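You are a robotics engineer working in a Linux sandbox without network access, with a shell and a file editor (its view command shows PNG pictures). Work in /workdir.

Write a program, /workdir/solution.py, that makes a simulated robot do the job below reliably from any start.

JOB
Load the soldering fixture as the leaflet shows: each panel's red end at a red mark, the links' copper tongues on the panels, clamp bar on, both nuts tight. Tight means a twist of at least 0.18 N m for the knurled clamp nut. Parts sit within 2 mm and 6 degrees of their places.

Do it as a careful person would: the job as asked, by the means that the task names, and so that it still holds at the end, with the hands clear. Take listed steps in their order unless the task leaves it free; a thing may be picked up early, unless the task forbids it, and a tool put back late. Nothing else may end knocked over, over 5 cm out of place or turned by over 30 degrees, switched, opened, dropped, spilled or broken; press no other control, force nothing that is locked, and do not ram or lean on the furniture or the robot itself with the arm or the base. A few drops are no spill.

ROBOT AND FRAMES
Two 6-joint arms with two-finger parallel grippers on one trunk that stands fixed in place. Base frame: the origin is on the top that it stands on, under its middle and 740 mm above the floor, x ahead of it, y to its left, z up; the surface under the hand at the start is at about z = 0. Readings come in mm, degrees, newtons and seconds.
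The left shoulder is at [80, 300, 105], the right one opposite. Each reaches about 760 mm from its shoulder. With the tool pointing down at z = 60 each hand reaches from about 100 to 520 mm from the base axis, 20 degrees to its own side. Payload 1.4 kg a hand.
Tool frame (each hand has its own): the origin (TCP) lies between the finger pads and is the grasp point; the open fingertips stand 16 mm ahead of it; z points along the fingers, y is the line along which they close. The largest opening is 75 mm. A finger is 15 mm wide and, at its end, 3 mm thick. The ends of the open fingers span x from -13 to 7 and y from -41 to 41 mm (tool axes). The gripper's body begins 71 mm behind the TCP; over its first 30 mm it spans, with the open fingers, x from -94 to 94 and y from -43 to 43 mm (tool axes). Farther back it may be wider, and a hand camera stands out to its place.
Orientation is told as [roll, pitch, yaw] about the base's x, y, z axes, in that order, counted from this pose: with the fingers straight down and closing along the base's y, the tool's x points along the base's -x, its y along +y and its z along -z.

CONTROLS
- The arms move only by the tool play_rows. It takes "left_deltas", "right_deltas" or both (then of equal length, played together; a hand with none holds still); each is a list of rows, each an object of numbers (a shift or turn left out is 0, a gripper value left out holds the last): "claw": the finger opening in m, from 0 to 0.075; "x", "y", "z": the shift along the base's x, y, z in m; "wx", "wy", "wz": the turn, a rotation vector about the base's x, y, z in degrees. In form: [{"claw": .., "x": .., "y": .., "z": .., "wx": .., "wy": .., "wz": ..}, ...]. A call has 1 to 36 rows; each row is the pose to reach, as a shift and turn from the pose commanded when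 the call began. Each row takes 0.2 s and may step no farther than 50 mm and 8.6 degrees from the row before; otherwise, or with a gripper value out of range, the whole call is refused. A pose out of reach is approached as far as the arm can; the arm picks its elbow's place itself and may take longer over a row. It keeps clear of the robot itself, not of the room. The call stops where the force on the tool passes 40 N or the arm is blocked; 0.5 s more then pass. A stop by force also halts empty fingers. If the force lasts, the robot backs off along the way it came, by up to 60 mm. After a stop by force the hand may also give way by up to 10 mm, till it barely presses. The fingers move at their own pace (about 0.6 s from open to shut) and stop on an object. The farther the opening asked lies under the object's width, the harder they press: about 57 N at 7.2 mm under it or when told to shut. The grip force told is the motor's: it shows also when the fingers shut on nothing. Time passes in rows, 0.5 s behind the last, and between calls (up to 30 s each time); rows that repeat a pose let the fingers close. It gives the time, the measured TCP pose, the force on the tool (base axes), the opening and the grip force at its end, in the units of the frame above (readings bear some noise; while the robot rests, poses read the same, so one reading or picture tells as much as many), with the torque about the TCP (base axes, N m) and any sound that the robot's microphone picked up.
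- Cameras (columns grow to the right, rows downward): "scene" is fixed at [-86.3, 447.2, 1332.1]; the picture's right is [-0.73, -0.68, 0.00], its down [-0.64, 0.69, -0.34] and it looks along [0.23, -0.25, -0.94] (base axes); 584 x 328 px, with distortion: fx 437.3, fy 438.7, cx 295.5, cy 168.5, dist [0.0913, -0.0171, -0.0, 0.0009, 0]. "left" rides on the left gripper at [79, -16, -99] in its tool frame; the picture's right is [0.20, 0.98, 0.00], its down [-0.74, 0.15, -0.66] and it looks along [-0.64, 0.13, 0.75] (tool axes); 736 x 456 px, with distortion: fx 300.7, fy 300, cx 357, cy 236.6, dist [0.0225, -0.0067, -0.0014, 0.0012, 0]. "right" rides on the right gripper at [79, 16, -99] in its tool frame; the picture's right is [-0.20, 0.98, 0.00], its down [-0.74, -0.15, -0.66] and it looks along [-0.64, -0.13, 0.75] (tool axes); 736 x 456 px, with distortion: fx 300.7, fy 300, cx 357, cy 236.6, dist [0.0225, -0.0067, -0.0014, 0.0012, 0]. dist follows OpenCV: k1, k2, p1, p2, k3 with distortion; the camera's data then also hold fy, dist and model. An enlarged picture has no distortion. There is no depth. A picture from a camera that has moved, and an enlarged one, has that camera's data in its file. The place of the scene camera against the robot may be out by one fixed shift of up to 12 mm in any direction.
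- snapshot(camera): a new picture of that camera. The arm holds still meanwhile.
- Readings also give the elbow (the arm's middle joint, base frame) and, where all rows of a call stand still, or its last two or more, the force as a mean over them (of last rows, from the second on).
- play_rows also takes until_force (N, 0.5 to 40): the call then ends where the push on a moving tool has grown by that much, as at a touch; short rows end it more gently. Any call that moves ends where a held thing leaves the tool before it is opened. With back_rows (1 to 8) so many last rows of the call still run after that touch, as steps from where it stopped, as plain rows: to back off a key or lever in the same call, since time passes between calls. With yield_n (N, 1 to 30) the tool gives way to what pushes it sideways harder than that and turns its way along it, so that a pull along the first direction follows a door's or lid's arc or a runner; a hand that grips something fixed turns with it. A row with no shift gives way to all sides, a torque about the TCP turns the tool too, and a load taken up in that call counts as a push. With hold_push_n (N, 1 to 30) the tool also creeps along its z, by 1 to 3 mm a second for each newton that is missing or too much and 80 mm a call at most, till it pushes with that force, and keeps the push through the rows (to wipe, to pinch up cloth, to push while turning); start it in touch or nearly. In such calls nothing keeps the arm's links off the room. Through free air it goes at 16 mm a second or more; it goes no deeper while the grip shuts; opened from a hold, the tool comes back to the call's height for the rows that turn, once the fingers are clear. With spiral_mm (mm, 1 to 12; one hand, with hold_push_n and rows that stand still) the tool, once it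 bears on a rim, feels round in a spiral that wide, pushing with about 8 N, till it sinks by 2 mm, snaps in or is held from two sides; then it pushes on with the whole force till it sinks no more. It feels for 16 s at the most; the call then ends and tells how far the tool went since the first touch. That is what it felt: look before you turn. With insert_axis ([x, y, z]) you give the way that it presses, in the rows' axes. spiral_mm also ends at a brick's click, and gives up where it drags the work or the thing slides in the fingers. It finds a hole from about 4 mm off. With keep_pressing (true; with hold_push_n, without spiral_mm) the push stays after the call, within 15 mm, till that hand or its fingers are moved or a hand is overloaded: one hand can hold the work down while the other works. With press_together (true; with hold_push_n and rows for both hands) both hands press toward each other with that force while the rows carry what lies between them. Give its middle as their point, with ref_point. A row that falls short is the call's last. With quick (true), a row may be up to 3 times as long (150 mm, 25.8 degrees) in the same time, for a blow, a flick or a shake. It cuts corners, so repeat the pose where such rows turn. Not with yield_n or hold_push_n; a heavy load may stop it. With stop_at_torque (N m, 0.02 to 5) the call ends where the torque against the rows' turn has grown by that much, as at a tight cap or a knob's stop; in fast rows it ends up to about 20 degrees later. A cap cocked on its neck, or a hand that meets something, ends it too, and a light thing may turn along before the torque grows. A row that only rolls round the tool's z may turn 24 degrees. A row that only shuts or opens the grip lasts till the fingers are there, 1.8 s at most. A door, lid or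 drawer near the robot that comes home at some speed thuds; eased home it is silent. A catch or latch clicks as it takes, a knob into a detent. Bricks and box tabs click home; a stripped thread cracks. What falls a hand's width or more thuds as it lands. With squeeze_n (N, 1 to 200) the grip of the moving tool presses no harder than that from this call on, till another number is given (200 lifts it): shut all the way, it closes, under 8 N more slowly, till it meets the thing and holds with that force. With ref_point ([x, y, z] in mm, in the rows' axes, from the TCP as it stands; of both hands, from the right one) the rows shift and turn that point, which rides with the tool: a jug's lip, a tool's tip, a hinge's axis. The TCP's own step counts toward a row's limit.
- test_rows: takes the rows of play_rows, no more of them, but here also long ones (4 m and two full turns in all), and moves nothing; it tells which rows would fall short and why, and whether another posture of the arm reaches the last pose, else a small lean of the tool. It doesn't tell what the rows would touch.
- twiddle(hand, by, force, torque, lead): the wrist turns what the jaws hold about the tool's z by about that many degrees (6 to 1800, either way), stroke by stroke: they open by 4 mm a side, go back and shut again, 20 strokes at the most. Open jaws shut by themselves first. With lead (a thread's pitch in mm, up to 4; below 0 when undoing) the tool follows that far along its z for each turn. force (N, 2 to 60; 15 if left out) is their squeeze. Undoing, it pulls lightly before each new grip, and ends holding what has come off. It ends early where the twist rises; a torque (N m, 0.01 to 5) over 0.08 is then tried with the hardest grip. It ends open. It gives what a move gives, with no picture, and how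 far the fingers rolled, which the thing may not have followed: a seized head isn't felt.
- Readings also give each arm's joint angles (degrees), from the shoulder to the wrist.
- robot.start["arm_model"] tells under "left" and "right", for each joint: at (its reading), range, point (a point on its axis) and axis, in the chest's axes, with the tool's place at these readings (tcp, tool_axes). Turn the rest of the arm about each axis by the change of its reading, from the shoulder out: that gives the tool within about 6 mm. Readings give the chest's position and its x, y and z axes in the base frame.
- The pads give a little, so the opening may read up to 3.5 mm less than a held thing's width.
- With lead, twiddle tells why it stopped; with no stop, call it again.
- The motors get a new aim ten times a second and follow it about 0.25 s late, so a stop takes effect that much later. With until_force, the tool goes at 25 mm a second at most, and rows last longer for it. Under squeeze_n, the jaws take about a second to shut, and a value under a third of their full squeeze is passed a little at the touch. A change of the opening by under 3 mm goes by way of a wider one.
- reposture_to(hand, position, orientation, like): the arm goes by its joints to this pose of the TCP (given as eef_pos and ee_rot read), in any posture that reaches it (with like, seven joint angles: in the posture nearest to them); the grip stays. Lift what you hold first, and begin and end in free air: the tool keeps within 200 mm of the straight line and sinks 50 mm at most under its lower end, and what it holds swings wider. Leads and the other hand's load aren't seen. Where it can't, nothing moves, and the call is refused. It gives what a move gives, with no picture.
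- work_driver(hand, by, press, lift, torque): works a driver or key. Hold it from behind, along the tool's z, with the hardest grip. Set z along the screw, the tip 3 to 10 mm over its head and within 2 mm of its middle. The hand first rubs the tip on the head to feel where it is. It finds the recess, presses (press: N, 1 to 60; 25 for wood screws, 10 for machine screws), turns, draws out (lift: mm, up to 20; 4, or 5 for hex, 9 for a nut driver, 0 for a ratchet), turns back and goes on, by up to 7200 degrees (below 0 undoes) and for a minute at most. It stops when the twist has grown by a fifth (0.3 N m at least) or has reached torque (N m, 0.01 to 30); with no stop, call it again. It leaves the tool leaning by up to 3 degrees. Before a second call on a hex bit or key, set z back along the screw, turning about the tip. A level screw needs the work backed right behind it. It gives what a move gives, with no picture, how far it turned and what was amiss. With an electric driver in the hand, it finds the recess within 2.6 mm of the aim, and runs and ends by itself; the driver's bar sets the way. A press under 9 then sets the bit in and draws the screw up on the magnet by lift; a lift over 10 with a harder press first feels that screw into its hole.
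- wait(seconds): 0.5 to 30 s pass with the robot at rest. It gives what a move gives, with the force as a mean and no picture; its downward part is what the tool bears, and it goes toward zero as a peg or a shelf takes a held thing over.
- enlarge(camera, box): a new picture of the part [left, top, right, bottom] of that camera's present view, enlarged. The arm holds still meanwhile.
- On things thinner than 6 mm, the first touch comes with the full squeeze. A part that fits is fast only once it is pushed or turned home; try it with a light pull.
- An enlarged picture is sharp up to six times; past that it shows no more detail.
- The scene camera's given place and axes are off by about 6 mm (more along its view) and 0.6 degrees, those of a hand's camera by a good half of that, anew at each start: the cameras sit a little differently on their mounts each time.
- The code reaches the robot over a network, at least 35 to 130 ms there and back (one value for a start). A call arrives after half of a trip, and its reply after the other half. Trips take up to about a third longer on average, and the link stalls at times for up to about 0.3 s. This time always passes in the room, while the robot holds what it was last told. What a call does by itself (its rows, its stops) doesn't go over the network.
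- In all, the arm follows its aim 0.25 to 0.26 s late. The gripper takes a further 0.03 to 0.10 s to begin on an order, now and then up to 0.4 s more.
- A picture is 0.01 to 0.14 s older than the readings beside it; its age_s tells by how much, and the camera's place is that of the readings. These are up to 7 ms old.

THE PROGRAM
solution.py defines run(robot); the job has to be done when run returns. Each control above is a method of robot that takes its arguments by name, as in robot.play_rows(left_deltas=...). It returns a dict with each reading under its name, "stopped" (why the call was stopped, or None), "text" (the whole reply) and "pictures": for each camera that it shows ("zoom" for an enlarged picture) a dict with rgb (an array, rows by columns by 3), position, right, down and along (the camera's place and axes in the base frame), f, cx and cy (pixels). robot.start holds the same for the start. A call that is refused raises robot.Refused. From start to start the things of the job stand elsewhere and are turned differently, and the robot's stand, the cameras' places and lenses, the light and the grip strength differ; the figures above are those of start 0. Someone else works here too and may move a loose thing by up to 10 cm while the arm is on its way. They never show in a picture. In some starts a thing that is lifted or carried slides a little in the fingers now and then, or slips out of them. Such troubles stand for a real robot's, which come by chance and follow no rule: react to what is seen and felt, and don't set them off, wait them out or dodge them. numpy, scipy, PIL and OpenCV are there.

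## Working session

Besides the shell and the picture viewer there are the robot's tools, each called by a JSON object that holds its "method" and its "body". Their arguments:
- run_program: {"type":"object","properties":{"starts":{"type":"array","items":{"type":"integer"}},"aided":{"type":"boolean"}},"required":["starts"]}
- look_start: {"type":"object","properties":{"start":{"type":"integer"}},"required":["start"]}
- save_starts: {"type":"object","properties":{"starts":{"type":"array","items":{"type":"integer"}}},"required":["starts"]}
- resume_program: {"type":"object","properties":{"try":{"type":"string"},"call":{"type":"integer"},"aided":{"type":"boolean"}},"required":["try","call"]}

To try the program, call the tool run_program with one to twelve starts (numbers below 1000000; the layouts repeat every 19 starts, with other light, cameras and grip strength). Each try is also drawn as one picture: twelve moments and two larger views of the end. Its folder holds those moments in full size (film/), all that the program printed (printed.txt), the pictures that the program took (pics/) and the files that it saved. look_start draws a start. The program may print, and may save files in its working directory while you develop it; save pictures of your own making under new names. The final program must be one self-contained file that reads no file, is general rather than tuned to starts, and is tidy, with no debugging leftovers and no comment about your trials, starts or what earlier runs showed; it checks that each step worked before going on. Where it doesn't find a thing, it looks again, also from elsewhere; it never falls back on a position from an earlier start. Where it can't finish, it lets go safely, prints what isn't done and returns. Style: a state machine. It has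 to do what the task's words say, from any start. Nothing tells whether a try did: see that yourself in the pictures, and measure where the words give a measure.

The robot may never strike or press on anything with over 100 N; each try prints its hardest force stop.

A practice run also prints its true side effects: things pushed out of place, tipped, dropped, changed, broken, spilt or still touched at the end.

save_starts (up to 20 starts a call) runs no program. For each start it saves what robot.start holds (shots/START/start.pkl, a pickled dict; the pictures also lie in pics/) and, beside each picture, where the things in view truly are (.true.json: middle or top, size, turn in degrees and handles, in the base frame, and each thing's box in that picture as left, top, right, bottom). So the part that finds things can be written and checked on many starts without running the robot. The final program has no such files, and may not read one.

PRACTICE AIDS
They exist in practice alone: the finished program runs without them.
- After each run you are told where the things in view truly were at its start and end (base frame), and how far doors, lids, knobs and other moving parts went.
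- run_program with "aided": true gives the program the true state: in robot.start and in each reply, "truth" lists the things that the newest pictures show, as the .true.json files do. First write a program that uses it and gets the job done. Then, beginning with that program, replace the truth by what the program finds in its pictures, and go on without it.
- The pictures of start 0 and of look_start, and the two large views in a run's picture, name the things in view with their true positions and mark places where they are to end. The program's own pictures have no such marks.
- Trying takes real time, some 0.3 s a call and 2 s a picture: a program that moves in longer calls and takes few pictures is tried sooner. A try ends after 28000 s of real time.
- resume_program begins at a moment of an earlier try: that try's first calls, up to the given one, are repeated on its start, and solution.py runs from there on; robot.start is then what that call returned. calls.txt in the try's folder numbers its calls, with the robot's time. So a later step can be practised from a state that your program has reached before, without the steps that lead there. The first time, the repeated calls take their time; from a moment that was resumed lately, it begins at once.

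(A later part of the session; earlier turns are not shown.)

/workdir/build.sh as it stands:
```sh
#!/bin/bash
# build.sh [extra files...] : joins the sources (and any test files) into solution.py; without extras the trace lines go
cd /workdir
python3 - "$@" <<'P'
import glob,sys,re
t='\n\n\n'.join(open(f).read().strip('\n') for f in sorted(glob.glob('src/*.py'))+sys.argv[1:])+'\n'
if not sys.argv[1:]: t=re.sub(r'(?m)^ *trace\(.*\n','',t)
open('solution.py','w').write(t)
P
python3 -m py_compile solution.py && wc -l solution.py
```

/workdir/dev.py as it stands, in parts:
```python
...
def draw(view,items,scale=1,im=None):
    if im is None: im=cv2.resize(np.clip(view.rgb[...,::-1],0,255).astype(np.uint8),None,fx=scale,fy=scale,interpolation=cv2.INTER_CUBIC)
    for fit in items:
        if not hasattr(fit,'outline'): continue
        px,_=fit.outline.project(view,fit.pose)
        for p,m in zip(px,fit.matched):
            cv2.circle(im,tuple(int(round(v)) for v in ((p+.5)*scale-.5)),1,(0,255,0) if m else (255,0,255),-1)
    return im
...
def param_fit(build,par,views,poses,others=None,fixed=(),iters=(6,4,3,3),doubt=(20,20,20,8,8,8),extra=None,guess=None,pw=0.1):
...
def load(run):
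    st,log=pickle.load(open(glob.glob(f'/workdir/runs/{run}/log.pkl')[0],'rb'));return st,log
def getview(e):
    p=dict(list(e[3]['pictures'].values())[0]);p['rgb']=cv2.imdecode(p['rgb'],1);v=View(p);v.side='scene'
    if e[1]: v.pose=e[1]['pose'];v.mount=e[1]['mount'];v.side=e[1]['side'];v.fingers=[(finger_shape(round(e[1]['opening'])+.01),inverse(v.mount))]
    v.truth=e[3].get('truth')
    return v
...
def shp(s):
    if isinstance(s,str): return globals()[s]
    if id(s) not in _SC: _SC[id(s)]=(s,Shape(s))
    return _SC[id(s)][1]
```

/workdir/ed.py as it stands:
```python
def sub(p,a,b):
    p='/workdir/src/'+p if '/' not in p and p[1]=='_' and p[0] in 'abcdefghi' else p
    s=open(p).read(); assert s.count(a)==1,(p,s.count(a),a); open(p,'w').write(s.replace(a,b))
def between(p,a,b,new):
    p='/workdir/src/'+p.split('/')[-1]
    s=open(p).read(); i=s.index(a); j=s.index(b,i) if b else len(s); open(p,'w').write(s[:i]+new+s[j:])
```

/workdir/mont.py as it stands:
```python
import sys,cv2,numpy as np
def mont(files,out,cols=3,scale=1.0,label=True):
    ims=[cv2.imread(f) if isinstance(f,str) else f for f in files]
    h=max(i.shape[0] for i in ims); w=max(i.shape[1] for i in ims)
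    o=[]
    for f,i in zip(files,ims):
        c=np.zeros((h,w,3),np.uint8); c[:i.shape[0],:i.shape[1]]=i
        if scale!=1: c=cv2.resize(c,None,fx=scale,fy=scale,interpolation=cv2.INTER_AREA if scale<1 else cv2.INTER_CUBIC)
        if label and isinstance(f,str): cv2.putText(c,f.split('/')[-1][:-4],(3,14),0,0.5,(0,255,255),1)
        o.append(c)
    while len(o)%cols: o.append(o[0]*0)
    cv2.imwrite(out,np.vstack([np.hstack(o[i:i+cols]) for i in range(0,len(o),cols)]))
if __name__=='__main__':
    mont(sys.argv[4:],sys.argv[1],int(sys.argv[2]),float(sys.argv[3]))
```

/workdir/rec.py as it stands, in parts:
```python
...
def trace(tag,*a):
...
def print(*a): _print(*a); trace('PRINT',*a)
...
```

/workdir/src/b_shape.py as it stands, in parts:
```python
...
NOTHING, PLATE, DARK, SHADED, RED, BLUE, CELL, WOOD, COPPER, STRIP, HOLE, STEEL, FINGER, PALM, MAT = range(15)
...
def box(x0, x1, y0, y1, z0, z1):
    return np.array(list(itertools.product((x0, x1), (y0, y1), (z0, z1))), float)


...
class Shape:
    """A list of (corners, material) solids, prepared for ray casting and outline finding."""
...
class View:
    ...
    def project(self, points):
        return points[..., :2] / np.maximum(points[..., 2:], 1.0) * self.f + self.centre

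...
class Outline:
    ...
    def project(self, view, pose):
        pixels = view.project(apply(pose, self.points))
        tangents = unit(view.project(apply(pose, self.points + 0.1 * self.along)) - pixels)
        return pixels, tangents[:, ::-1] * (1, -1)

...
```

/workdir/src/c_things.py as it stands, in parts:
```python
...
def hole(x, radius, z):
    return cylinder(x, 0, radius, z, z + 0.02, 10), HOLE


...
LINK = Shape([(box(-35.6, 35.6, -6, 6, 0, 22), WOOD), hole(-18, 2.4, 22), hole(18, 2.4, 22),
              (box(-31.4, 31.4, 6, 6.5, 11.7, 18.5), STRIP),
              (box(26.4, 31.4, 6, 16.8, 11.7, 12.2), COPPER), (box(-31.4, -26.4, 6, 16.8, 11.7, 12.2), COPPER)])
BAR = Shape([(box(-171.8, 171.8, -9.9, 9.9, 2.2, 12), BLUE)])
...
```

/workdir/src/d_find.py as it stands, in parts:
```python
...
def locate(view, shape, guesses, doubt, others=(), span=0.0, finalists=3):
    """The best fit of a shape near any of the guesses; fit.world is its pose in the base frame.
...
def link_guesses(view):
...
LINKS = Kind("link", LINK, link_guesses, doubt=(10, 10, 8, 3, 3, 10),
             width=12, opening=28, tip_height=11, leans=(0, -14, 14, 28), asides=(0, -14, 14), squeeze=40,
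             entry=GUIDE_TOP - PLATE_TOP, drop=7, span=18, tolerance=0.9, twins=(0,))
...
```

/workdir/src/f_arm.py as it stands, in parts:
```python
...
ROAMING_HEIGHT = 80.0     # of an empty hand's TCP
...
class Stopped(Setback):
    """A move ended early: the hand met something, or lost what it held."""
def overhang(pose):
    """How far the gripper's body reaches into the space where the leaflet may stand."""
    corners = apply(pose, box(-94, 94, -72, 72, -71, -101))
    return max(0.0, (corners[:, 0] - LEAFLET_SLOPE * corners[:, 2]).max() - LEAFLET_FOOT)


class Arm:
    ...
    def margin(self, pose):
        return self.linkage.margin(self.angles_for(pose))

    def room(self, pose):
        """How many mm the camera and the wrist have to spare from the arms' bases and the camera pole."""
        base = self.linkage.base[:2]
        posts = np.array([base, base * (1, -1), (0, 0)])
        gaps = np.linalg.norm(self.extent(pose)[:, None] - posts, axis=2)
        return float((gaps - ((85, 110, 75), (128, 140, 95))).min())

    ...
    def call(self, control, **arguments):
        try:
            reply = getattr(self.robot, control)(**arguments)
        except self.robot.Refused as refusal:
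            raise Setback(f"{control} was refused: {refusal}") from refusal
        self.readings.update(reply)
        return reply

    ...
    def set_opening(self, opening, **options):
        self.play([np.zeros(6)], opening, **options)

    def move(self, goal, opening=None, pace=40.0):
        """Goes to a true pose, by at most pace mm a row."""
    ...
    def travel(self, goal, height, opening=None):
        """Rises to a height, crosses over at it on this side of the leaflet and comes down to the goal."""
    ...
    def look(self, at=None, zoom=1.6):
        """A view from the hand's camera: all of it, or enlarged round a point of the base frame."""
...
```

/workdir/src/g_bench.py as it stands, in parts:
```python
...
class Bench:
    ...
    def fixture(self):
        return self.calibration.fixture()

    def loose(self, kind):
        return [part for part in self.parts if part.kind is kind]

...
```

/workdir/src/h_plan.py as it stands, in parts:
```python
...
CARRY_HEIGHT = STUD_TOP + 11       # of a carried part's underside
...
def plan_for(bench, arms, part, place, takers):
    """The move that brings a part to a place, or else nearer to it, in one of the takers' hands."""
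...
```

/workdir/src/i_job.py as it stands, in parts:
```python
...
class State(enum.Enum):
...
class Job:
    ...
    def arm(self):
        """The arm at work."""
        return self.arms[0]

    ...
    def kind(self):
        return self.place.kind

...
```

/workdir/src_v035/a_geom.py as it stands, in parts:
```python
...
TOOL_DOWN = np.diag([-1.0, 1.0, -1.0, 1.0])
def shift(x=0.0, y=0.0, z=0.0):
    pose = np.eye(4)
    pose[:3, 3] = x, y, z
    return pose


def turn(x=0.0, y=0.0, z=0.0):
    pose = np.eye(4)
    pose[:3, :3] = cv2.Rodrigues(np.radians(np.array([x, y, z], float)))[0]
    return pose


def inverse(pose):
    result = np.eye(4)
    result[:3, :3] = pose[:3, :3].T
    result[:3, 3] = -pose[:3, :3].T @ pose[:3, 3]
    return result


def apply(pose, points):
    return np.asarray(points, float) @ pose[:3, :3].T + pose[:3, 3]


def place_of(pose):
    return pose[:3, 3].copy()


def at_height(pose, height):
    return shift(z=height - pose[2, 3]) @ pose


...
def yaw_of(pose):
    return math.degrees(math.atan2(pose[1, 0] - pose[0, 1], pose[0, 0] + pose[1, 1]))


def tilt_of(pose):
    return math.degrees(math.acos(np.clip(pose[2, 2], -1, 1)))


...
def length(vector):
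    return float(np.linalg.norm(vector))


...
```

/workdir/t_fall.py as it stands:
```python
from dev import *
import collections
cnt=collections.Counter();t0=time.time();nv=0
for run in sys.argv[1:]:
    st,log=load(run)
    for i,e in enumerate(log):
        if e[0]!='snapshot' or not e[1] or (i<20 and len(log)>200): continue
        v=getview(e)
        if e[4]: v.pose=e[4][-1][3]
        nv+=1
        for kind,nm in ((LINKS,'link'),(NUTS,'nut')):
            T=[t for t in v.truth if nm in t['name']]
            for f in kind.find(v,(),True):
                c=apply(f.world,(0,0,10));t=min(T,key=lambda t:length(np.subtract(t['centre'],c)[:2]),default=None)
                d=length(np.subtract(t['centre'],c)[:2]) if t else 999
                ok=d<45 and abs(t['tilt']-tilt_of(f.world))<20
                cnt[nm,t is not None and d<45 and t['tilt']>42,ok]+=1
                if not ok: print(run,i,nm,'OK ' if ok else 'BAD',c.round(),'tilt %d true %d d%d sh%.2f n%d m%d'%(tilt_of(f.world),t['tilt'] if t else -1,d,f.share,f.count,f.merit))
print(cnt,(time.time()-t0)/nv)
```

```bash
cd /workdir && cat > t_a.py <<'P'
from dev import *
log=load('053_start49')[1];ims=[]
for n in (211,330,349):
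    e=log[n];v=getview(e)
    if e[4]: v.pose=e[4][-1][3]
    for gs in link_guesses(v):
        if length(gs[0][:2,3]-(246,-578))<30:
            f=locate(v,LINK,gs,LINKS.doubt,span=10,finalists=4)
            print(n,round(tilt_of(gs[0])),'->',round(f.share,2),f.count,f.world[2,:3],[ (round(g.share,2),g.count) for g in [locate(v,LINK,[g],LINKS.doubt,span=10) for g in gs]])
            if round(tilt_of(gs[0]))==90:
                c=v.project(apply(f.pose,LINKS.middle))
                im=draw(v,[f],3);x,y=np.clip((c*3).astype(int)-(270,225),0,np.array(im.shape[1::-1])-(540,450));ims.append(im[y:y+450,x:x+540])
cv2.imwrite('view/m.png',np.hstack(ims[:3]))
P
python3 t_a.py | sed 's/np.float64//g'
```

```text
211 0 -> 0.37 36 [-0.01 -0.04  1.  ] [((0.18), 20), ((0.38), 51), ((0.22), 21), ((0.28), 26), ((0.37), 36), ((0.29), 27)]
211 90 -> 0.78 93 [-0.01  1.    0.01] [((0.78), 93), ((0.76), 86), ((0.77), 87), ((0.24), 25), ((0.35), 41), ((0.23), 28)]
211 47 -> 0.76 63 [ 0.09 -0.72  0.68] [((0.29), 26), ((0.68), 58), ((0.26), 19), ((0.31), 26), ((0.41), 35), ((0.76), 63)]
211 137 -> 0.97 61 [-0.01 -0.68 -0.73] [((0.97), 61), ((0.97), 61), ((0.98), 61), ((0.33), 24), ((0.84), 58), ((0.79), 52)]
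330 0 -> 0.64 66 [-0.    0.02  1.  ] [((0.31), 48), ((0.39), 62), ((0.25), 40), ((0.64), 66), ((0.64), 66), ((0.64), 66)]
330 90 -> 0.83 109 [0.02 1.   0.04] [((0.79), 104), ((0.83), 109), ((0.81), 106), ((0.59), 89), ((0.6), 91), ((0.36), 52)]
330 47 -> 0.93 71 [-0.02 -0.72  0.7 ] [((0.44), 44), ((0.27), 28), ((0.62), 64), ((0.93), 69), ((0.93), 71), ((0.93), 69)]
330 137 -> 0.96 74 [ 0.   -0.68 -0.73] [((0.96), 72), ((0.96), 74), ((0.95), 72), ((0.5), 42), ((0.73), 61), ((0.51), 42)]
349 0 -> 0.66 68 [-0.01  0.    1.  ] [((0.28), 43), ((0.42), 64), ((0.42), 63), ((0.64), 66), ((0.66), 68), ((0.64), 66)]
349 90 -> 0.83 108 [-0.05  1.    0.03] [((0.82), 104), ((0.83), 109), ((0.78), 104), ((0.34), 47), ((0.62), 89), ((0.57), 84)]
349 47 -> 0.89 68 [-0.01 -0.72  0.69] [((0.59), 61), ((0.42), 44), ((0.6), 62), ((0.89), 68), ((0.89), 68), ((0.88), 67)]
349 137 -> 0.96 73 [ 0.01 -0.68 -0.73] [((0.91), 70), ((0.96), 73), ((0.92), 70), ((0.72), 61), ((0.73), 62), ((0.49), 40)]
```

```bash
cd /workdir && cat > t_a.py <<'P'
from dev import *
log=load('053_start49')[1];ims=[];V=[];Ps=[]
def build(lo=13,hi=18.5,L=31.4,t=6.5,tz=11.95,ty=16.8,ti=26.4):
    return [(box(-35.6, 35.6, -6, 6, 0, 22), WOOD), hole(-18, 2.4, 22), hole(18, 2.4, 22),
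              (box(-L, L, 6, t, lo, hi), STRIP),
              (box(ti, 31.4, 6, ty, tz-.25, tz+.25), COPPER), (box(-31.4, -ti, 6, ty, tz-.25, tz+.25), COPPER)]
for n in (211,289,292,330,349,377,395,415):
    e=log[n];v=getview(e)
    if e[4]: v.pose=e[4][-1][3]
    for gs in link_guesses(v):
        if length(gs[0][:2,3]-(246,-578))<30 and round(tilt_of(gs[0]))==90:
            f=locate(v,LINK,gs,LINKS.doubt,span=10,finalists=4);V.append(v);Ps.append(f.pose)
par,Ps=param_fit(build,dict(lo=13,hi=18.5,L=31.4,t=6.5,tz=11.95,ty=16.8,ti=26.4),V,Ps,[v.fingers for v in V],fixed=('ti','t'))
sh=Shape(build(**par))
for v,p in zip(V,Ps):
    f=locate(v,sh,[v.pose@p],LINKS.doubt);print(round(f.share,2),f.count,end='; ')
    c=v.project(apply(f.pose,LINKS.middle))
    im=draw(v,[f],3);x,y=np.clip((c*3).astype(int)-(200,225),0,np.array(im.shape[1::-1])-(400,450));ims.append(im[y:y+450,x:x+400])
cv2.imwrite('view/m.png',np.hstack([ims[i] for i in (0,3,6)]))
# upright views
import collections
R=collections.defaultdict(list)
for run in ('053_start61','053_start57','053_start39','053_start46'):
    for e in load(run)[1]:
        for tag,pose,args,vp in e[4]:
            if args and args[0]=='LINK':
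                v=getview(e);v.pose=vp;oth=[(shp(s),p) for s,p in args[3] if s]
                fs=[locate(v,s,[vp@pose],args[2],oth) for s in (LINK,Shape(build(lo=par['lo'],hi=par['hi'])),sh)]
                if all(fs): R[tag.strip()[:7]].append([f.share for f in fs])
print()
for k,x in R.items(): print(k,len(x),np.mean(x,0).round(3)*100,np.min(x,0))
P
python3 t_a.py
```

```text
med 0.10297836759539146 895 {'lo': 10.97, 'hi': 15.71, 'L': 30.82, 't': 6.5, 'tz': 11.38, 'ty': 16.25, 'ti': 26.4}
0.98 111; 1.0 103; 1.0 103; 1.0 129; 1.0 129; 0.86 98; 0.96 110; 1.0 129; 
seen li 73 [91.  93.6 93.5] [0.76 0.76 0.76]
pregras 17 [93.8 93.7 91.4] [0.84 0.83 0.82]
held 96 [94.7 95.6 90.2] [0.48 0.79 0.76]
verify 16 [96.1 95.8 91.7] [0.9  0.9  0.82]
inspect 32 [89.3 95.3 95.1] [0.77 0.75 0.76]
```

View /workdir/view/m.png

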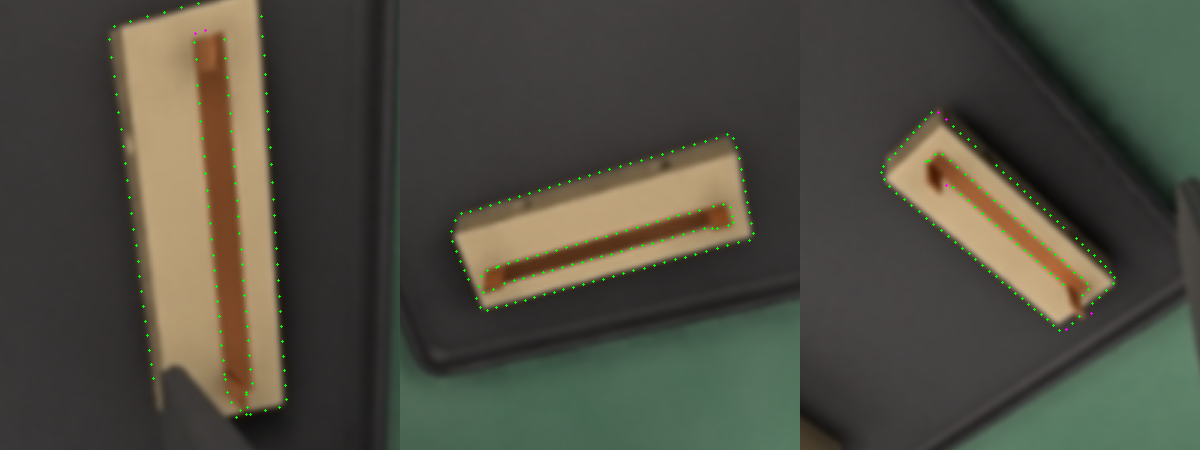

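```bash
cd /workdir && cat > t_a.py <<'P'
from dev import *
log=load('053_start49')[1];V=[];Ps=[];O=[];A=[]
def build(lo=11,hi=15.8,L=31.2,t=7,tl=11.2,th=12,ty=16.8,ti=26.4,to=31.4,H=22,hr=2.4):
    return [(box(-35.6, 35.6, -6, 6, 0, H), WOOD), hole(-18, hr, H), hole(18, hr, H),
              (box(-L, L, 6, t, lo, hi), STRIP),
              (box(ti, to, 6, ty, tl, th), COPPER), (box(-to, -ti, 6, ty, tl, th), COPPER)]
S0=Shape(build())
for n in (211,289,292,330,349,395,415):
    e=log[n];v=getview(e)
    if e[4]: v.pose=e[4][-1][3]
    for gs in link_guesses(v):
        if length(gs[0][:2,3]-(246,-578))<30 and round(tilt_of(gs[0]))==90:
            f=locate(v,S0,gs,LINKS.doubt,span=10,finalists=4);V.append(v);Ps.append(f.pose);O.append(v.fingers);A.append(('back',v,f.world,LINKS.doubt,()))
k=0
for run in ('053_start61','053_start57','053_start39','053_start46','053_start54','053_start48'):
    for e in load(run)[1]:
        for tag,pose,args,vp in e[4]:
            if args and args[0]=='LINK':
                k+=1
                if k%3==0 and tag=='held' or tag!='held' and k%2:
                    v=getview(e);v.pose=vp;oth=[(shp(s),p) for s,p in args[3] if s];A.append((tag.strip()[:7],v,vp@pose,args[2],oth))
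                    if tag in ('pregrasp','held','verify'): V.append(v);Ps.append(pose);O.append(v.fingers+[(s,inverse(vp)@p) for s,p in oth])
par,Ps=param_fit(build,dict(lo=11,hi=15.8,L=31.2,t=7,tl=11.2,th=12,ty=16.8,ti=26.4,to=31.4,H=22,hr=2.4),V,Ps,O,fixed=('H',),pw=1)
import collections
R=collections.defaultdict(list);S1=Shape(build(**par))
for tag,v,w,d,oth in A:
    fs=[locate(v,s,[w],d,oth) for s in (LINK,S0,S1)]
    if all(fs): R[tag].append([f.share for f in fs])
for k,x in R.items(): print(k,len(x),np.mean(x,0).round(3)*100,np.min(x,0))
P
python3 t_a.py
```

```text
med 0.1965146562044099 12911 {'lo': 11.0, 'hi': 15.8, 'L': 31.2, 't': 7.0, 'tl': 11.51, 'th': 12.37, 'ty': 16.77, 'ti': 26.36, 'to': 31.35, 'H': 22.0, 'hr': 2.39}
back 7 [79.8 97.  96.8] [0.76 0.82 0.8 ]
seen li 52 [90.  93.8 93.5] [0.76 0.76 0.75]
pregras 18 [90.3 90.7 89.3] [0.78 0.81 0.73]
held 52 [95.2 93.9 95.4] [0.48 0.48 0.48]
verify 15 [96.8 96.6 96.6] [0.92 0.91 0.92]
inspect 24 [90.  95.2 95.1] [0.77 0.78 0.78]
```

```bash
cd /workdir && python3 - <<'P'
from ed import *
sub('src/c_things.py','''              (box(-31.4, 31.4, 6, 6.5, 11.7, 18.5), STRIP),
              (box(26.4, 31.4, 6, 16.8, 11.7, 12.2), COPPER), (box(-31.4, -26.4, 6, 16.8, 11.7, 12.2), COPPER)])''','''              (box(-31.2, 31.2, 6, 7, 11, 15.8), STRIP),
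              (box(26.4, 31.4, 6, 16.8, 11.5, 12.3), COPPER), (box(-31.4, -26.4, 6, 16.8, 11.5, 12.3), COPPER)])''')
P
sed -i 's/param_fit(build,dict(lo=11,hi=15.8,L=31.2,t=7,/param_fit(build,dict(lo=11.3,hi=16.1,L=31.0,t=6.8,/' t_a.py; python3 t_a.py
cat > cfg_drop.py <<'P'
CFG=dict(resume=[('053_start49',212),('053_start64',181),('053_start46',61),('053_start59',551),('053_start64',39),('053_start46',242)],
 stop='filled>FILLED0 or state.name=="TIGHTEN"')
def _T(job):
    nm=job.kind.name
    T=[t for t in job.arm.readings.get('truth',[]) if t['name'].endswith(nm)]
    trace('    T',*['| %d %d %d y%d t%d'%(*t['centre'],t['yaw'],t['tilt']) for t in T if t['tilt']>3 or t['centre'] not in SEEN])
    return T
_approach=Job.approach
def _approach2(job):
    try: return _approach(job)
    finally: _T(job)
Job.approach=_approach2
SEEN=[]
def test(job,state):
    global FILLED0
    FILLED0=sum(p.filled for p in job.bench.places); arm=job.arm; key=REC.n
    if state is State.CARRY:
        arm.look(); SEEN.extend(t['centre'] for t in _T(job))
        where,tilt=DROPS[key]
        goal=job.bench.fixture@shift(*where)@turn(z=yaw_of(job.plan.goal)+20)@turn(*tilt)
        arm.travel(goal@inverse(job.held),ROAMING_HEIGHT+10)
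        arm.set_opening(job.kind.width+8); arm.call('wait',seconds=1); arm.set_opening(0)
        job.failed_state=State.CARRY; job.place.setbacks+=1; state=State.RECOVER
    job.run(state)
DROPS={181:((150,-230,45),(50,0,0)),61:((-120,60,54),(0,0,0)),551:((160,-230,54),(30,0,0)),39:((10,90,45),(0,0,0)),242:((10,-60,50),(0,0,0))}
P
./build.sh cfg_drop.py rec.py
```

```text
med 0.19391406179345855 12927 {'lo': 11.3, 'hi': 16.1, 'L': 31.0, 't': 6.8, 'tl': 11.51, 'th': 12.38, 'ty': 16.77, 'ti': 26.37, 'to': 31.35, 'H': 22.0, 'hr': 2.39}
back 7 [96.8 97.  97.1] [0.8  0.82 0.8 ]
seen li 52 [93.8 93.8 93.4] [0.76 0.76 0.75]
pregras 18 [89.6 90.7 89.7] [0.77 0.81 0.75]
held 52 [94.4 93.9 95.5] [0.48 0.48 0.48]
verify 15 [96.8 96.6 96.8] [0.92 0.91 0.92]
inspect 24 [95.  95.2 94.9] [0.78 0.78 0.79]
2210 solution.py
```

```bash
cd /workdir && cat > t_b.py <<'P'
from dev import *
log=load('053_start49')[1]
for n in (211,330,377):
    e=log[n];v=getview(e)
    if e[4]: v.pose=e[4][-1][3]
    for gs in link_guesses(v):
        if length(gs[0][:2,3]-(246,-578))<30 and round(tilt_of(gs[0]))==90:
          for t in (6.5,6.8,7):
            sol=list(LINK.solids);sol[3]=(box(-31.2,31.2,6,t,11,15.8),STRIP)
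            f=locate(v,Shape(sol),gs,LINKS.doubt,span=10,finalists=4);print(n,t,round(f.share,2),np.bincount(f.outline.source[:,3].astype(int)),np.bincount(f.outline.source[f.matched,3].astype(int)))
P
python3 t_b.py; python3 t_fall.py 047_start25 053_start49 | tail
```

```text
211 6.5 0.99 [ 0  0  0  0  0  0  0 60  7 39] [ 0  0  0  0  0  0  0 60  6 39]
211 6.8 0.99 [ 0  0  0  0  0  0  0 60  7 39] [ 0  0  0  0  0  0  0 60  6 39]
211 7 0.99 [ 0  0  0  0  0  0  0 60  7 39] [ 0  0  0  0  0  0  0 60  6 39]
330 6.5 1.0 [ 0  0  0  0  0  0  0 75 11 42] [ 0  0  0  0  0  0  0 75 11 42]
330 6.8 1.0 [ 0  0  0  0  0  0  0 75 11 42] [ 0  0  0  0  0  0  0 75 11 42]
330 7 1.0 [ 0  0  0  0  0  0  0 75 10 43] [ 0  0  0  0  0  0  0 75 10 43]
377 6.5 0.97 [ 0  0  0  0  0  0  0 68  2 46] [ 0  0  0  0  0  0  0 68  0 44]
377 6.8 0.97 [ 0  0  0  0  0  0  0 68  2 47] [ 0  0  0  0  0  0  0 68  0 45]
377 7 0.97 [ 0  0  0  0  0  0  0 68  2 46] [ 0  0  0  0  0  0  0 68  0 44]
053_start49 294 link BAD [ 227. -577.   31.] tilt 46 true 90 d19 sh0.94 n60 m45
053_start49 395 link BAD [ 238. -581.    2.] tilt 136 true 90 d8 sh0.90 n63 m46
053_start49 422 nut BAD [ 314. -249.   14.] tilt 75 true 20 d162 sh0.97 n36 m31
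Counter({('link', False, True): 55, ('nut', False, True): 28, ('link', True, True): 21, ('link', True, False): 2, ('nut', False, False): 1}) 0.8332333068052927
```

{"method": "resume_program", "body": {"try": "053_start49", "call": 212, "aided": true}}

```text
start 49: the program ran to its end; ended at 281 s after 58 calls; force stops 0; side effects: none; picture: runs/054_start49/film.png
truly, at the start (base frame, mm): red-tipped solar panel middle [187.0, 208.0, 17.0], turned -92.0 degrees; red-tipped solar panel middle [184.0, 116.0, 17.0], turned 88.0 degrees; red-tipped solar panel middle [251.0, 205.0, 17.0], turned 88.0 degrees; red-tipped solar panel middle [248.0, 113.0, 17.0], turned -92.0 degrees; red-tipped solar panel middle [313.0, 157.0, 17.0], turned -92.0 degrees; tab link middle [154.0, -449.0, 15.0], turned -102.0 degrees; tab link middle [131.0, -552.0, 15.0], turned -102.0 degrees; tab link middle [185.0, -564.0, 15.0], turned -102.0 degrees; clamp bar middle [348.0, -202.0, 6.0], turned 91.0 degrees; knurled clamp nut middle [319.0, -412.0, 9.0], turned -129.0 degrees; knurled clamp nut middle [451.0, -407.0, 8.0], turned -14.0 degrees; leaflet middle [559.0, -131.0, 133.0], turned -92.0 degrees; panel rest middle [249.0, 159.0, 8.0], turned -92.0 degrees; black parts tray middle [199.0, -513.0, 5.0], turned -102.0 degrees
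truly, at the end (base frame, mm): red-tipped solar panel middle [262.0, -74.0, 22.0], turned 0.0 degrees; red-tipped solar panel middle [262.0, -306.0, 22.0], turned 0.0 degrees; red-tipped solar panel middle [262.0, -190.0, 22.0], turned 0.0 degrees; red-tipped solar panel middle [262.0, -248.0, 22.0], turned 180.0 degrees; red-tipped solar panel middle [262.0, -132.0, 22.0], turned 180.0 degrees; tab link middle [154.0, -449.0, 15.0], turned -102.0 degrees; tab link middle [131.0, -552.0, 15.0], turned -102.0 degrees; tab link middle [296.0, -103.0, 23.0], turned -90.0 degrees; tab link middle [246.0, -578.0, 15.0], turned -100.0 degrees; clamp bar middle [348.0, -202.0, 6.0], turned 91.0 degrees; knurled clamp nut middle [451.0, -407.0, 8.0], turned -14.0 degrees; leaflet middle [559.0, -131.0, 133.0], turned -92.0 degrees; panel rest middle [249.0, 159.0, 8.0], turned -92.0 degrees; black parts tray middle [199.0, -513.0, 5.0], turned -102.0 degrees
real s 65 cpu 6 calls 270
```

{"method": "resume_program", "body": {"try": "053_start64", "call": 181, "aided": true}}

```text
start 64: the program ran to its end; ended at 318 s after 132 calls; force stops 0; side effects: none; picture: runs/055_start64/film.png
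truly, at the start (base frame, mm): red-tipped solar panel middle [187.0, 237.0, 17.0], turned -78.0 degrees; red-tipped solar panel middle [206.0, 147.0, 17.0], turned 102.0 degrees; red-tipped solar panel middle [250.0, 250.0, 17.0], turned 102.0 degrees; red-tipped solar panel middle [269.0, 160.0, 17.0], turned -78.0 degrees; red-tipped solar panel middle [322.0, 218.0, 17.0], turned -78.0 degrees; tab link middle [228.0, -411.0, 15.0], turned -65.0 degrees; tab link middle [153.0, -540.0, 11.0], turned -34.0 degrees; tab link middle [293.0, -316.0, 15.0], turned 137.0 degrees; tab link middle [290.0, -454.0, 15.0], turned -88.0 degrees; clamp bar middle [368.0, -95.0, 6.0], turned -89.0 degrees; knurled clamp nut middle [451.0, -470.0, 8.0], turned 179.0 degrees; knurled clamp nut middle [334.0, -471.0, 12.0], turned -103.0 degrees; black parts tray middle [291.0, -401.0, 5.0], turned -88.0 degrees; panel rest middle [259.0, 205.0, 8.0], turned -78.0 degrees
truly, at the end (base frame, mm): red-tipped solar panel middle [262.0, -90.0, 22.0], turned 0.0 degrees; red-tipped solar panel middle [262.0, -32.0, 22.0], turned 180.0 degrees; red-tipped solar panel middle [262.0, 26.0, 22.0], turned 0.0 degrees; tab link middle [228.0, -411.0, 15.0], turned -65.0 degrees; tab link middle [153.0, -540.0, 11.0], turned -34.0 degrees; tab link middle [132.0, -81.0, 11.0], turned -90.0 degrees; tab link middle [297.0, -3.0, 23.0], turned -90.0 degrees; clamp bar middle [368.0, -95.0, 6.0], turned -89.0 degrees; knurled clamp nut middle [451.0, -470.0, 8.0], turned 179.0 degrees; knurled clamp nut middle [334.0, -471.0, 12.0], turned -103.0 degrees; panel rest middle [259.0, 205.0, 8.0], turned -78.0 degrees; leaflet middle [542.0, -143.0, 133.0], turned -87.0 degrees; black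 parts tray middle [291.0, -401.0, 5.0], turned -88.0 degrees
real s 132 cpu 13 calls 313
```

{"method": "resume_program", "body": {"try": "053_start46", "call": 61, "aided": true}}

```text
start 46: the program ran to its end; ended at 119 s after 42 calls; force stops 0; side effects: none; picture: runs/056_start46/film.png
truly, at the start (base frame, mm): red-tipped solar panel middle [119.0, 128.0, 17.0], turned -86.0 degrees; red-tipped solar panel middle [125.0, 36.0, 17.0], turned 94.0 degrees; red-tipped solar panel middle [183.0, 133.0, 17.0], turned 94.0 degrees; red-tipped solar panel middle [189.0, 41.0, 17.0], turned -86.0 degrees; red-tipped solar panel middle [250.0, 91.0, 17.0], turned -86.0 degrees; tab link middle [153.0, -440.0, 15.0], turned -87.0 degrees; tab link middle [332.0, -650.0, 11.0], turned 162.0 degrees; tab link middle [214.0, -542.0, 15.0], turned -87.0 degrees; clamp bar middle [372.0, -149.0, 6.0], turned -94.0 degrees; knurled clamp nut middle [297.0, -468.0, 12.0], turned 126.0 degrees; knurled clamp nut middle [403.0, -515.0, 8.0], turned -14.0 degrees; leaflet middle [555.0, -147.0, 133.0], turned -79.0 degrees; black parts tray middle [214.0, -489.0, 5.0], turned -87.0 degrees; panel rest middle [186.0, 87.0, 8.0], turned -86.0 degrees
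truly, at the end (base frame, mm): red-tipped solar panel middle [143.0, -131.0, 2.0], turned 16.0 degrees; red-tipped solar panel middle [125.0, 36.0, 17.0], turned 94.0 degrees; red-tipped solar panel middle [262.0, -74.0, 22.0], turned 0.0 degrees; red-tipped solar panel middle [189.0, 41.0, 17.0], turned -86.0 degrees; red-tipped solar panel middle [250.0, 91.0, 17.0], turned -86.0 degrees; tab link middle [153.0, -440.0, 15.0], turned -87.0 degrees; tab link middle [332.0, -650.0, 11.0], turned 162.0 degrees; tab link middle [202.0, -457.0, 15.0], turned -72.0 degrees; tab link middle [214.0, -542.0, 15.0], turned -87.0 degrees; clamp bar middle [372.0, -149.0, 6.0], turned -94.0 degrees; knurled clamp nut middle [297.0, -468.0, 12.0], turned 126.0 degrees; knurled clamp nut middle [403.0, -515.0, 8.0], turned -14.0 degrees; black parts tray middle [214.0, -489.0, 5.0], turned -87.0 degrees; panel rest middle [186.0, 87.0, 8.0], turned -86.0 degrees; leaflet middle [555.0, -147.0, 133.0], turned -79.0 degrees
real s 58 cpu 4 calls 103
```

```bash
cd /workdir; for d in runs/05[4-9]*; do echo == $d; grep -v "  seen\|^[0-9]* fixture\|  inspect\|calib\|STATE\|held\|pregrasp" $d/trace.txt | cut -c1-150 | head -40; done
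```

```text
== runs/054_start49
239 plan link between panels 1 and 2 right (213.5 -461.5 7.8 y77.3 t1.1)->(302.8 -103.6 12.0 y89.8 t0.0) lean0 True c6
243 approach [-0.7 -1.3 -1.8] right (212.8 -462.8 6.0 y77.6 t1.5)->(302.8 -103.6 12.0 y89.8 t0.0) lean0 True c6
243     T | 154 -449 15 y-102 t0 | 131 -552 15 y-102 t0 | 208 -460 15 y-102 t0 | 246 -578 15 y-100 t90
246 at grasp [-0.5 -0.1 -0.3 -0.1 0.1 0.2] [ 0.1 -0.6 0.9]
247 closed 11.00 [-0.6 -0.2 0.7 0. -0.1 -0.1] [-0.7 -0.1 -0.1] 37.50
249 follows 0 0 3168
253 seat [-0.8 -1.4 23.1 -0.6 0.1 -0.2] 1.65 [-2.4 -5.1 -1.1]
255 seat [ 0.5 -0.8 16.8 -0.3 -0.1 -0. ] 0.94 [ 0.4 -0.4 1.4]
257 seat [-0.1 1.3 14.6 0.5 0.1 0.3] 1.37 [2.4 3.9 0.2]
259 seat [-0.1 1.5 14.7 0.5 0.1 -0.1] 1.53 [0.7 1.3 0. ]
261 seat [ 0.8 0.5 15.6 0.2 -0.1 -0.1] 0.94 [1.1 0.3 0. ]
263 push [ 0.6 -0.7 9.7 -0.3 -0.3 -0.1] 6.00 [1.1 1. 1.1]
265 push [-0.1 -0. 2.1 -0.2 -0.1 0.1] -1.50 [-3.7 -3.5 -0.5]
267 push [-0.5 0.2 0.8 0. 0.2 0.1] -3.50 [-1.4 -1.8 1. ]
270 verify v57 (302.0 -103.1 12.3 y90.1 t0.4) sh0.96 n91 m83 d[ 0. -0.1 -0.5 -0.2 -0.3 0.2]
270 PRINT real s 65 cpu 6 calls 270
== runs/055_start64
182     T | 228 -411 15 y-65 t0 | 153 -540 11 y-34 t0 | 294 -317 30 y137 t1 | 290 -454 15 y-88 t0
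184 reach ['right hand out of reach, approached as far as the arm can: row 13 (row 13: joint 4 at its end (1 is at the shoulder); short by 5.0 mm and 
185 reach ['right hand out of reach, approached as far as the arm can: row 2 (row 2: joint 4 at its end (1 is at the shoulder); short by 3.0 mm and 3.
186 reach ['right hand out of reach, approached as far as the arm can: row 1 (row 1: joint 4 at its end (1 is at the shoulder); short by 4.0 mm and 2.
187 reach ['right hand out of reach, approached as far as the arm can: row 1 (row 1: joint 4 at its end (1 is at the shoulder); short by 5.0 mm and 2.
204 plan link between panels 1 and 2 right (263.5 -334.0 14.8 y43.0 t47.1)->(140.0 -200.0 0.0 y90.0 t0.0) lean23 False c30
207 approach [ 1.7 1.2 -3.5] right (265.2 -332.8 11.3 y41.7 t49.0)->(148.3 -180.0 5.1 y90.0 t49.0) lean49 False c30
207     T | 256 -325 12 y-139 t46
210 straddle [ 0.4 -0.8 -29.6]
212 straddle [ 0.1 0.9 -20.1]
214 straddle [ 1.1 -0. -19.7]
215   down [ 0.2 -0.8 1.6 0.2 -0.1 -0.3] [-1.1 0.4 0.9]
216 closed 71.00
222 stood [ 0.3 -0.8 3.2 -0.1 0. 0.3] [ 0.4 -0.1 6.8]
235 plan link between panels 1 and 2 right (148.3 -180.0 5.1 y90.0 t49.0)->(140.0 -180.0 0.0 y90.0 t0.0) lean24 False c30
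239 approach [ 0.6 -2. 1.2] right (148.9 -182.0 6.3 y89.8 t47.7)->(140.0 -80.0 0.0 y90.0 t0.0) lean24 False c30
239     T | 136 -183 8 y-91 t46
241 straddle [ -9.6 -0.5 -26.1]
243   down [ 0. 1.2 -0.4 0.1 0. -0. ] [0.8 0.3 0. ]
244 closed 71.00
251 stood [ 0. 0.6 1.6 0.1 0.1 -0.5] [-0.6 -0.5 5.3]
280 plan link between panels 1 and 2 right (295.3 -450.0 7.6 y91.4 t0.7)->(304.4 -2.4 12.0 y90.1 t0.0) lean0 True c7
284 approach [ 0.9 -5.3 -1.2] right (296.2 -455.4 6.4 y91.4 t2.0)->(304.4 -2.4 12.0 y90.1 t0.0) lean0 True c7
284     T | 132 -81 11 y-90 t0
289 at grasp [ 0.1 -0. 1.3 0.1 -0.2 0.2] [ 1.2 -0.4 1.3]
290 closed 11.20 [-0.2 -1. 1.7 -0. 0. -0. ] [ 0.1 -0.1 -0.1] 36.90
292 follows 0 0 3112
296 seat [-0. 0.3 24.7 -0.3 -0.1 -0.2] 0.33 [-0.5 -0.7 1.4]
298 seat [-0.6 0.8 17.9 -0. 0.1 -0.1] 0.99 [1. 0.4 0.4]
300 seat [-0.1 1.2 16. 0.2 -0.1 0.1] 1.23 [1.6 0.6 0.7]
302 seat [ 0. 1.2 15.8 0.3 -0.2 0.1] 1.25 [-1.4 -1. 0.5]
304 seat [ 1.2 0.4 15.7 0.2 -0.3 0.2] 1.32 [-1.4 -1.4 -0.1]
306 seat [ 0.9 -0.4 16.7 0.1 0.1 0.2] 1.01 [-1.3 -2. -0.7]
308 push [-0.5 0.3 7.2 0.2 0.2 0.2] 6.00 [-0.1 0.5 0.4]
310 push [-0.5 -0.2 -0. -0.1 -0. -0.3] -1.50 [0.8 1.9 1.3]
313 verify v131 (305.5 -3.7 12.4 y89.9 t0.5) sh0.97 n97 m90 d[ 0. -0.2 -0.6 0. -0.4 -0.1]
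313 PRINT real s 132 cpu 13 calls 313
== runs/056_start46
62     T | 117 128 17 y-86 t1 | 125 36 17 y94 t0 | 183 133 17 y94 t0 | 189 41 17 y-86 t0 | 250 91 17 y-86 t0
84 plan panel 1 left (184.4 133.7 13.6 y-86.2 t0.1)->(262.9 -72.4 20.0 y179.9 t0.0) lean14 True c25
88 approach [-0.3 2.8 1.9] left (184.1 136.6 15.5 y-86.0 t0.6)->(262.9 -72.4 20.0 y179.9 t0.0) lean14 True c11
88     T | 143 -131 2 y16 t0
91 at grasp [ 0.3 -0.5 0. -0.1 -0.1 0.1] [-0.2 0.7 1. ]
92 closed 35.30 [-0. -1.1 1.4 -0.4 -0.2 0. ] [ 1.1 -0.8 1.1] 22.80
96 seat [ 0.7 0. 16. 0.2 -1.1 -0.1] 0.70 [ 0.1 -0.1 1. ]
98 seat [ 0.8 -0.2 8.2 -0.5 0.3 -0.4] 1.03 [-0.6 3.2 -1. ]
100 push [ 0.4 0.4 0.3 -0.1 0.4 -0.3] -1.50 [-0.4 0. 0.9]
103 verify v41 (263.3 -73.5 20.9 y179.6 t0.3) sh0.93 n177 m151 d[ 0.4 0.3 0. -0.2 0.2 -0.3]
103 PRINT real s 58 cpu 4 calls 103
```

```bash
cd /workdir && cat > cfg_drop.py <<'P'
CFG=dict(resume=[('053_start49',212),('053_start64',181),('053_start46',127),('053_start59',551),('053_start64',339),('053_start46',242),('053_start64',375),('053_start64',100)],
 stop='filled>FILLED0 or state.name in ("TIGHTEN","FINISH")')
NDROPS=8; SEED=1
def _all(job): return [t for t in job.arm.readings.get('truth',[]) if t['name'].endswith(job.kind.name)]
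def _T(job):
    T=[t for t in job.arm.readings.get('truth',[]) if min([length(np.subtract(t['centre'],c)) for c in SEEN]+[9])>2.5 and 'leaflet' not in t['name']]
    trace('    T',*['| %s %d %d %d y%d t%d'%(t['name'][-5:],*t['centre'],t['yaw'],t['tilt']) for t in T])
    for t in T:
        if t['name'].endswith(job.kind.name): TARGET[:]=t['centre']
_approach=Job.approach
def _approach2(job):
    try: return _approach(job)
    finally: _T(job)
Job.approach=_approach2
SEEN=[];TARGET=[246,-578,15];LEFT=[NDROPS];CUR=[None]
_cp=choose_plan
def choose_plan(bench,arms,place):
    part=CUR[0] if CUR[0] in bench.parts else min(bench.loose(place.kind),key=lambda p:length(place_of(p.pose)-TARGET))
    if part is not CUR[0] and length((place_of(part.pose)-TARGET)[:2])>45: trace('NOT FOUND',TARGET)
    CUR[0]=part
    return plan_for(bench,arms,part,place,arms) or trace('NO PLAN',part.pose) or _cp(bench,arms,place)
_carry=Job.carry
def _carry2(job):
    if LEFT[0]==0 or job.failed_state in (State.SEAT,): return _carry(job)
    LEFT[0]-=1; arm=job.arm; CUR[0]=None
    top=CARRY_HEIGHT+8+inverse(job.held)[2,3]
    arm.move(at_height(arm.pose,top)); 
    for _ in range(999):
        goal=shift(*RNG.uniform((-110,-200),(110,200)))@at_height(job.bench.fixture@job.place.pose,top)@turn(z=RNG.uniform(0,360))@TOOL_DOWN
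        if arm.margin(goal)>6 and arm.room(goal)>50 and overhang(goal)==0: break
    arm.travel(goal,top); a=RNG.uniform(0,7); v=RNG.uniform(0,30)*np.array([np.cos(a),np.sin(a),0,0,0,0])
    rows=arm.rows([-v,-v,0*v,v,v]); rows[arm.side+'_deltas'][2]['claw']=(job.kind.width+10)/1000
    arm.call('play_rows',**rows); arm.call('wait',seconds=1); arm.look(); trace('DROP',goal); _T(job); arm.set_opening(0)
    job.place.setbacks=0
    for a in job.arms: a.failed_poses=[]
    raise Stopped('test drop')
Job.carry=_carry2
def test(job,state):
    global FILLED0,RNG
    RNG=np.random.default_rng(REC.n+SEED)
    FILLED0=sum(p.filled for p in job.bench.places); job.arm.call('snapshot',camera='scene'); job.arm.look()
    SEEN.extend(t['centre'] for t in job.arm.readings['truth']+REC.start['truth'] if t['tilt']<45)
    job.run(state)
P
./build.sh cfg_drop.py rec.py; cat > dr.sh <<'P'
#!/bin/bash
for r in "$@"; do for d in runs/$r*; do echo == $d; grep "DROP\| T \|NO\|approach\|PRINT\|closed\|stopped\|stood\|verify" $d/trace.txt | grep -v "test drop" | sed 's/approach \[[^]]*\]/appr/; s/PRINT Setback with the [^:]*:/SETBACK/; s/\.[0-9]\+//g' | cut -c1-${W:-120}; done; done
P
chmod +x dr.sh
```

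```text
2228 solution.py
```

{"method": "resume_program", "body": {"try": "053_start49", "call": 212, "aided": true}}

```text
start 49: the program ran to its end; ended at 1165 s after 557 calls; force stops 0; side effects: none; picture: runs/057_start49/film.png
truly, at the start (base frame, mm): red-tipped solar panel middle [187.0, 208.0, 17.0], turned -92.0 degrees; red-tipped solar panel middle [184.0, 116.0, 17.0], turned 88.0 degrees; red-tipped solar panel middle [251.0, 205.0, 17.0], turned 88.0 degrees; red-tipped solar panel middle [248.0, 113.0, 17.0], turned -92.0 degrees; red-tipped solar panel middle [313.0, 157.0, 17.0], turned -92.0 degrees; tab link middle [154.0, -449.0, 15.0], turned -102.0 degrees; tab link middle [131.0, -552.0, 15.0], turned -102.0 degrees; tab link middle [185.0, -564.0, 15.0], turned -102.0 degrees; clamp bar middle [348.0, -202.0, 6.0], turned 91.0 degrees; knurled clamp nut middle [319.0, -412.0, 9.0], turned -129.0 degrees; knurled clamp nut middle [451.0, -407.0, 8.0], turned -14.0 degrees; leaflet middle [559.0, -131.0, 133.0], turned -92.0 degrees; panel rest middle [249.0, 159.0, 8.0], turned -92.0 degrees; black parts tray middle [199.0, -513.0, 5.0], turned -102.0 degrees
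truly, at the end (base frame, mm): red-tipped solar panel middle [262.0, -74.0, 22.0], turned 0.0 degrees; red-tipped solar panel middle [262.0, -306.0, 21.0], turned 0.0 degrees; red-tipped solar panel middle [262.0, -180.0, 29.0], turned 0.0 degrees; red-tipped solar panel middle [262.0, -248.0, 21.0], turned 180.0 degrees; red-tipped solar panel middle [262.0, -132.0, 21.0], turned -180.0 degrees; tab link middle [154.0, -449.0, 15.0], turned -102.0 degrees; tab link middle [131.0, -552.0, 15.0], turned -102.0 degrees; tab link middle [297.0, -103.0, 23.0], turned -90.0 degrees; tab link middle [284.0, -192.0, 43.0], turned -80.0 degrees; clamp bar middle [347.0, -202.0, 6.0], turned 90.0 degrees; knurled clamp nut middle [319.0, -412.0, 9.0], turned -126.0 degrees; knurled clamp nut middle [451.0, -407.0, 8.0], turned -14.0 degrees; leaflet middle [559.0, -131.0, 133.0], turned -92.0 degrees; panel rest middle [249.0, 159.0, 8.0], turned -92.0 degrees; black parts tray middle [199.0, -513.0, 5.0], turned -102.0 degrees
Setback with the link between panels 1 and 2: the part is not where it was.
Setback with the link between panels 1 and 2: test drop.
Setback with the link between panels 1 and 2: the part does not lie under the hand as it seemed to.
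Setback with the link between panels 1 and 2: test drop.
Setback with the link between panels 1 and 2: test drop.
Setback with the link between panels 1 and 2: test drop.
Setback with the link between panels 1 and 2: test drop.
Setback with the link between panels 1 and 2: test drop.
Setback with the link between panels 1 and 2: test drop.
Setback with the link between panels 1 and 2: test drop.
real s 1082 cpu 135 calls 769
```

{"method": "resume_program", "body": {"try": "053_start46", "call": 127, "aided": true}}

```text
start 46: the program ran to its end; ended at 689 s after 487 calls; force stops 0; side effects: none; picture: runs/058_start46/film.png
truly, at the start (base frame, mm): red-tipped solar panel middle [119.0, 128.0, 17.0], turned -86.0 degrees; red-tipped solar panel middle [125.0, 36.0, 17.0], turned 94.0 degrees; red-tipped solar panel middle [183.0, 133.0, 17.0], turned 94.0 degrees; red-tipped solar panel middle [189.0, 41.0, 17.0], turned -86.0 degrees; red-tipped solar panel middle [250.0, 91.0, 17.0], turned -86.0 degrees; tab link middle [153.0, -440.0, 15.0], turned -87.0 degrees; tab link middle [332.0, -650.0, 11.0], turned 162.0 degrees; tab link middle [214.0, -542.0, 15.0], turned -87.0 degrees; clamp bar middle [372.0, -149.0, 6.0], turned -94.0 degrees; knurled clamp nut middle [297.0, -468.0, 12.0], turned 126.0 degrees; knurled clamp nut middle [403.0, -515.0, 8.0], turned -14.0 degrees; leaflet middle [555.0, -147.0, 133.0], turned -79.0 degrees; black parts tray middle [214.0, -489.0, 5.0], turned -87.0 degrees; panel rest middle [186.0, 87.0, 8.0], turned -86.0 degrees
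truly, at the end (base frame, mm): red-tipped solar panel middle [262.0, -74.0, 22.0], turned 0.0 degrees; red-tipped solar panel middle [224.0, -485.0, 18.0], turned 27.0 degrees; red-tipped solar panel middle [262.0, -190.0, 22.0], turned 0.0 degrees; red-tipped solar panel middle [262.0, -306.0, 22.0], turned 0.0 degrees; red-tipped solar panel middle [250.0, 91.0, 17.0], turned -86.0 degrees; tab link middle [134.0, -444.0, 15.0], turned -86.0 degrees; tab link middle [332.0, -650.0, 11.0], turned 162.0 degrees; tab link middle [183.0, -461.0, 15.0], turned -71.0 degrees; tab link middle [196.0, -546.0, 15.0], turned -86.0 degrees; clamp bar middle [379.0, -147.0, 6.0], turned -96.0 degrees; knurled clamp nut middle [268.0, -476.0, 12.0], turned 136.0 degrees; knurled clamp nut middle [403.0, -515.0, 8.0], turned -14.0 degrees; black parts tray middle [195.0, -493.0, 5.0], turned -86.0 degrees; leaflet middle [555.0, -147.0, 133.0], turned -79.0 degrees; panel rest middle [186.0, 87.0, 8.0], turned -86.0 degrees
Setback with the panel 5: test drop.
Setback with the panel 5: the fingers did not close on the part.
Setback with the panel 5: test drop.
Setback with the panel 5: test drop.
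Setback with the panel 5: the fingers did not close on the part.
Setback with the panel 5: test drop.
Setback with the panel 5: the part is not where it was.
Setback with the panel 5: test drop.
Setback with the panel 5: the part is not where it was.
Setback with the panel 5: the part is not where it was.
Setback with the panel 5: the part is not where it was.
Setback with the panel 5: the part is not where it was.
Setback with the panel 5: the part is not where it was.
Setback with the panel 5: the part is not where it was.
Setback with the panel 5: the part is not where it was.
Setback with the panel 5: test drop.
Setback with the panel 5: test drop.
Setback with the panel 5: test drop.
real s 666 cpu 82 calls 614
```

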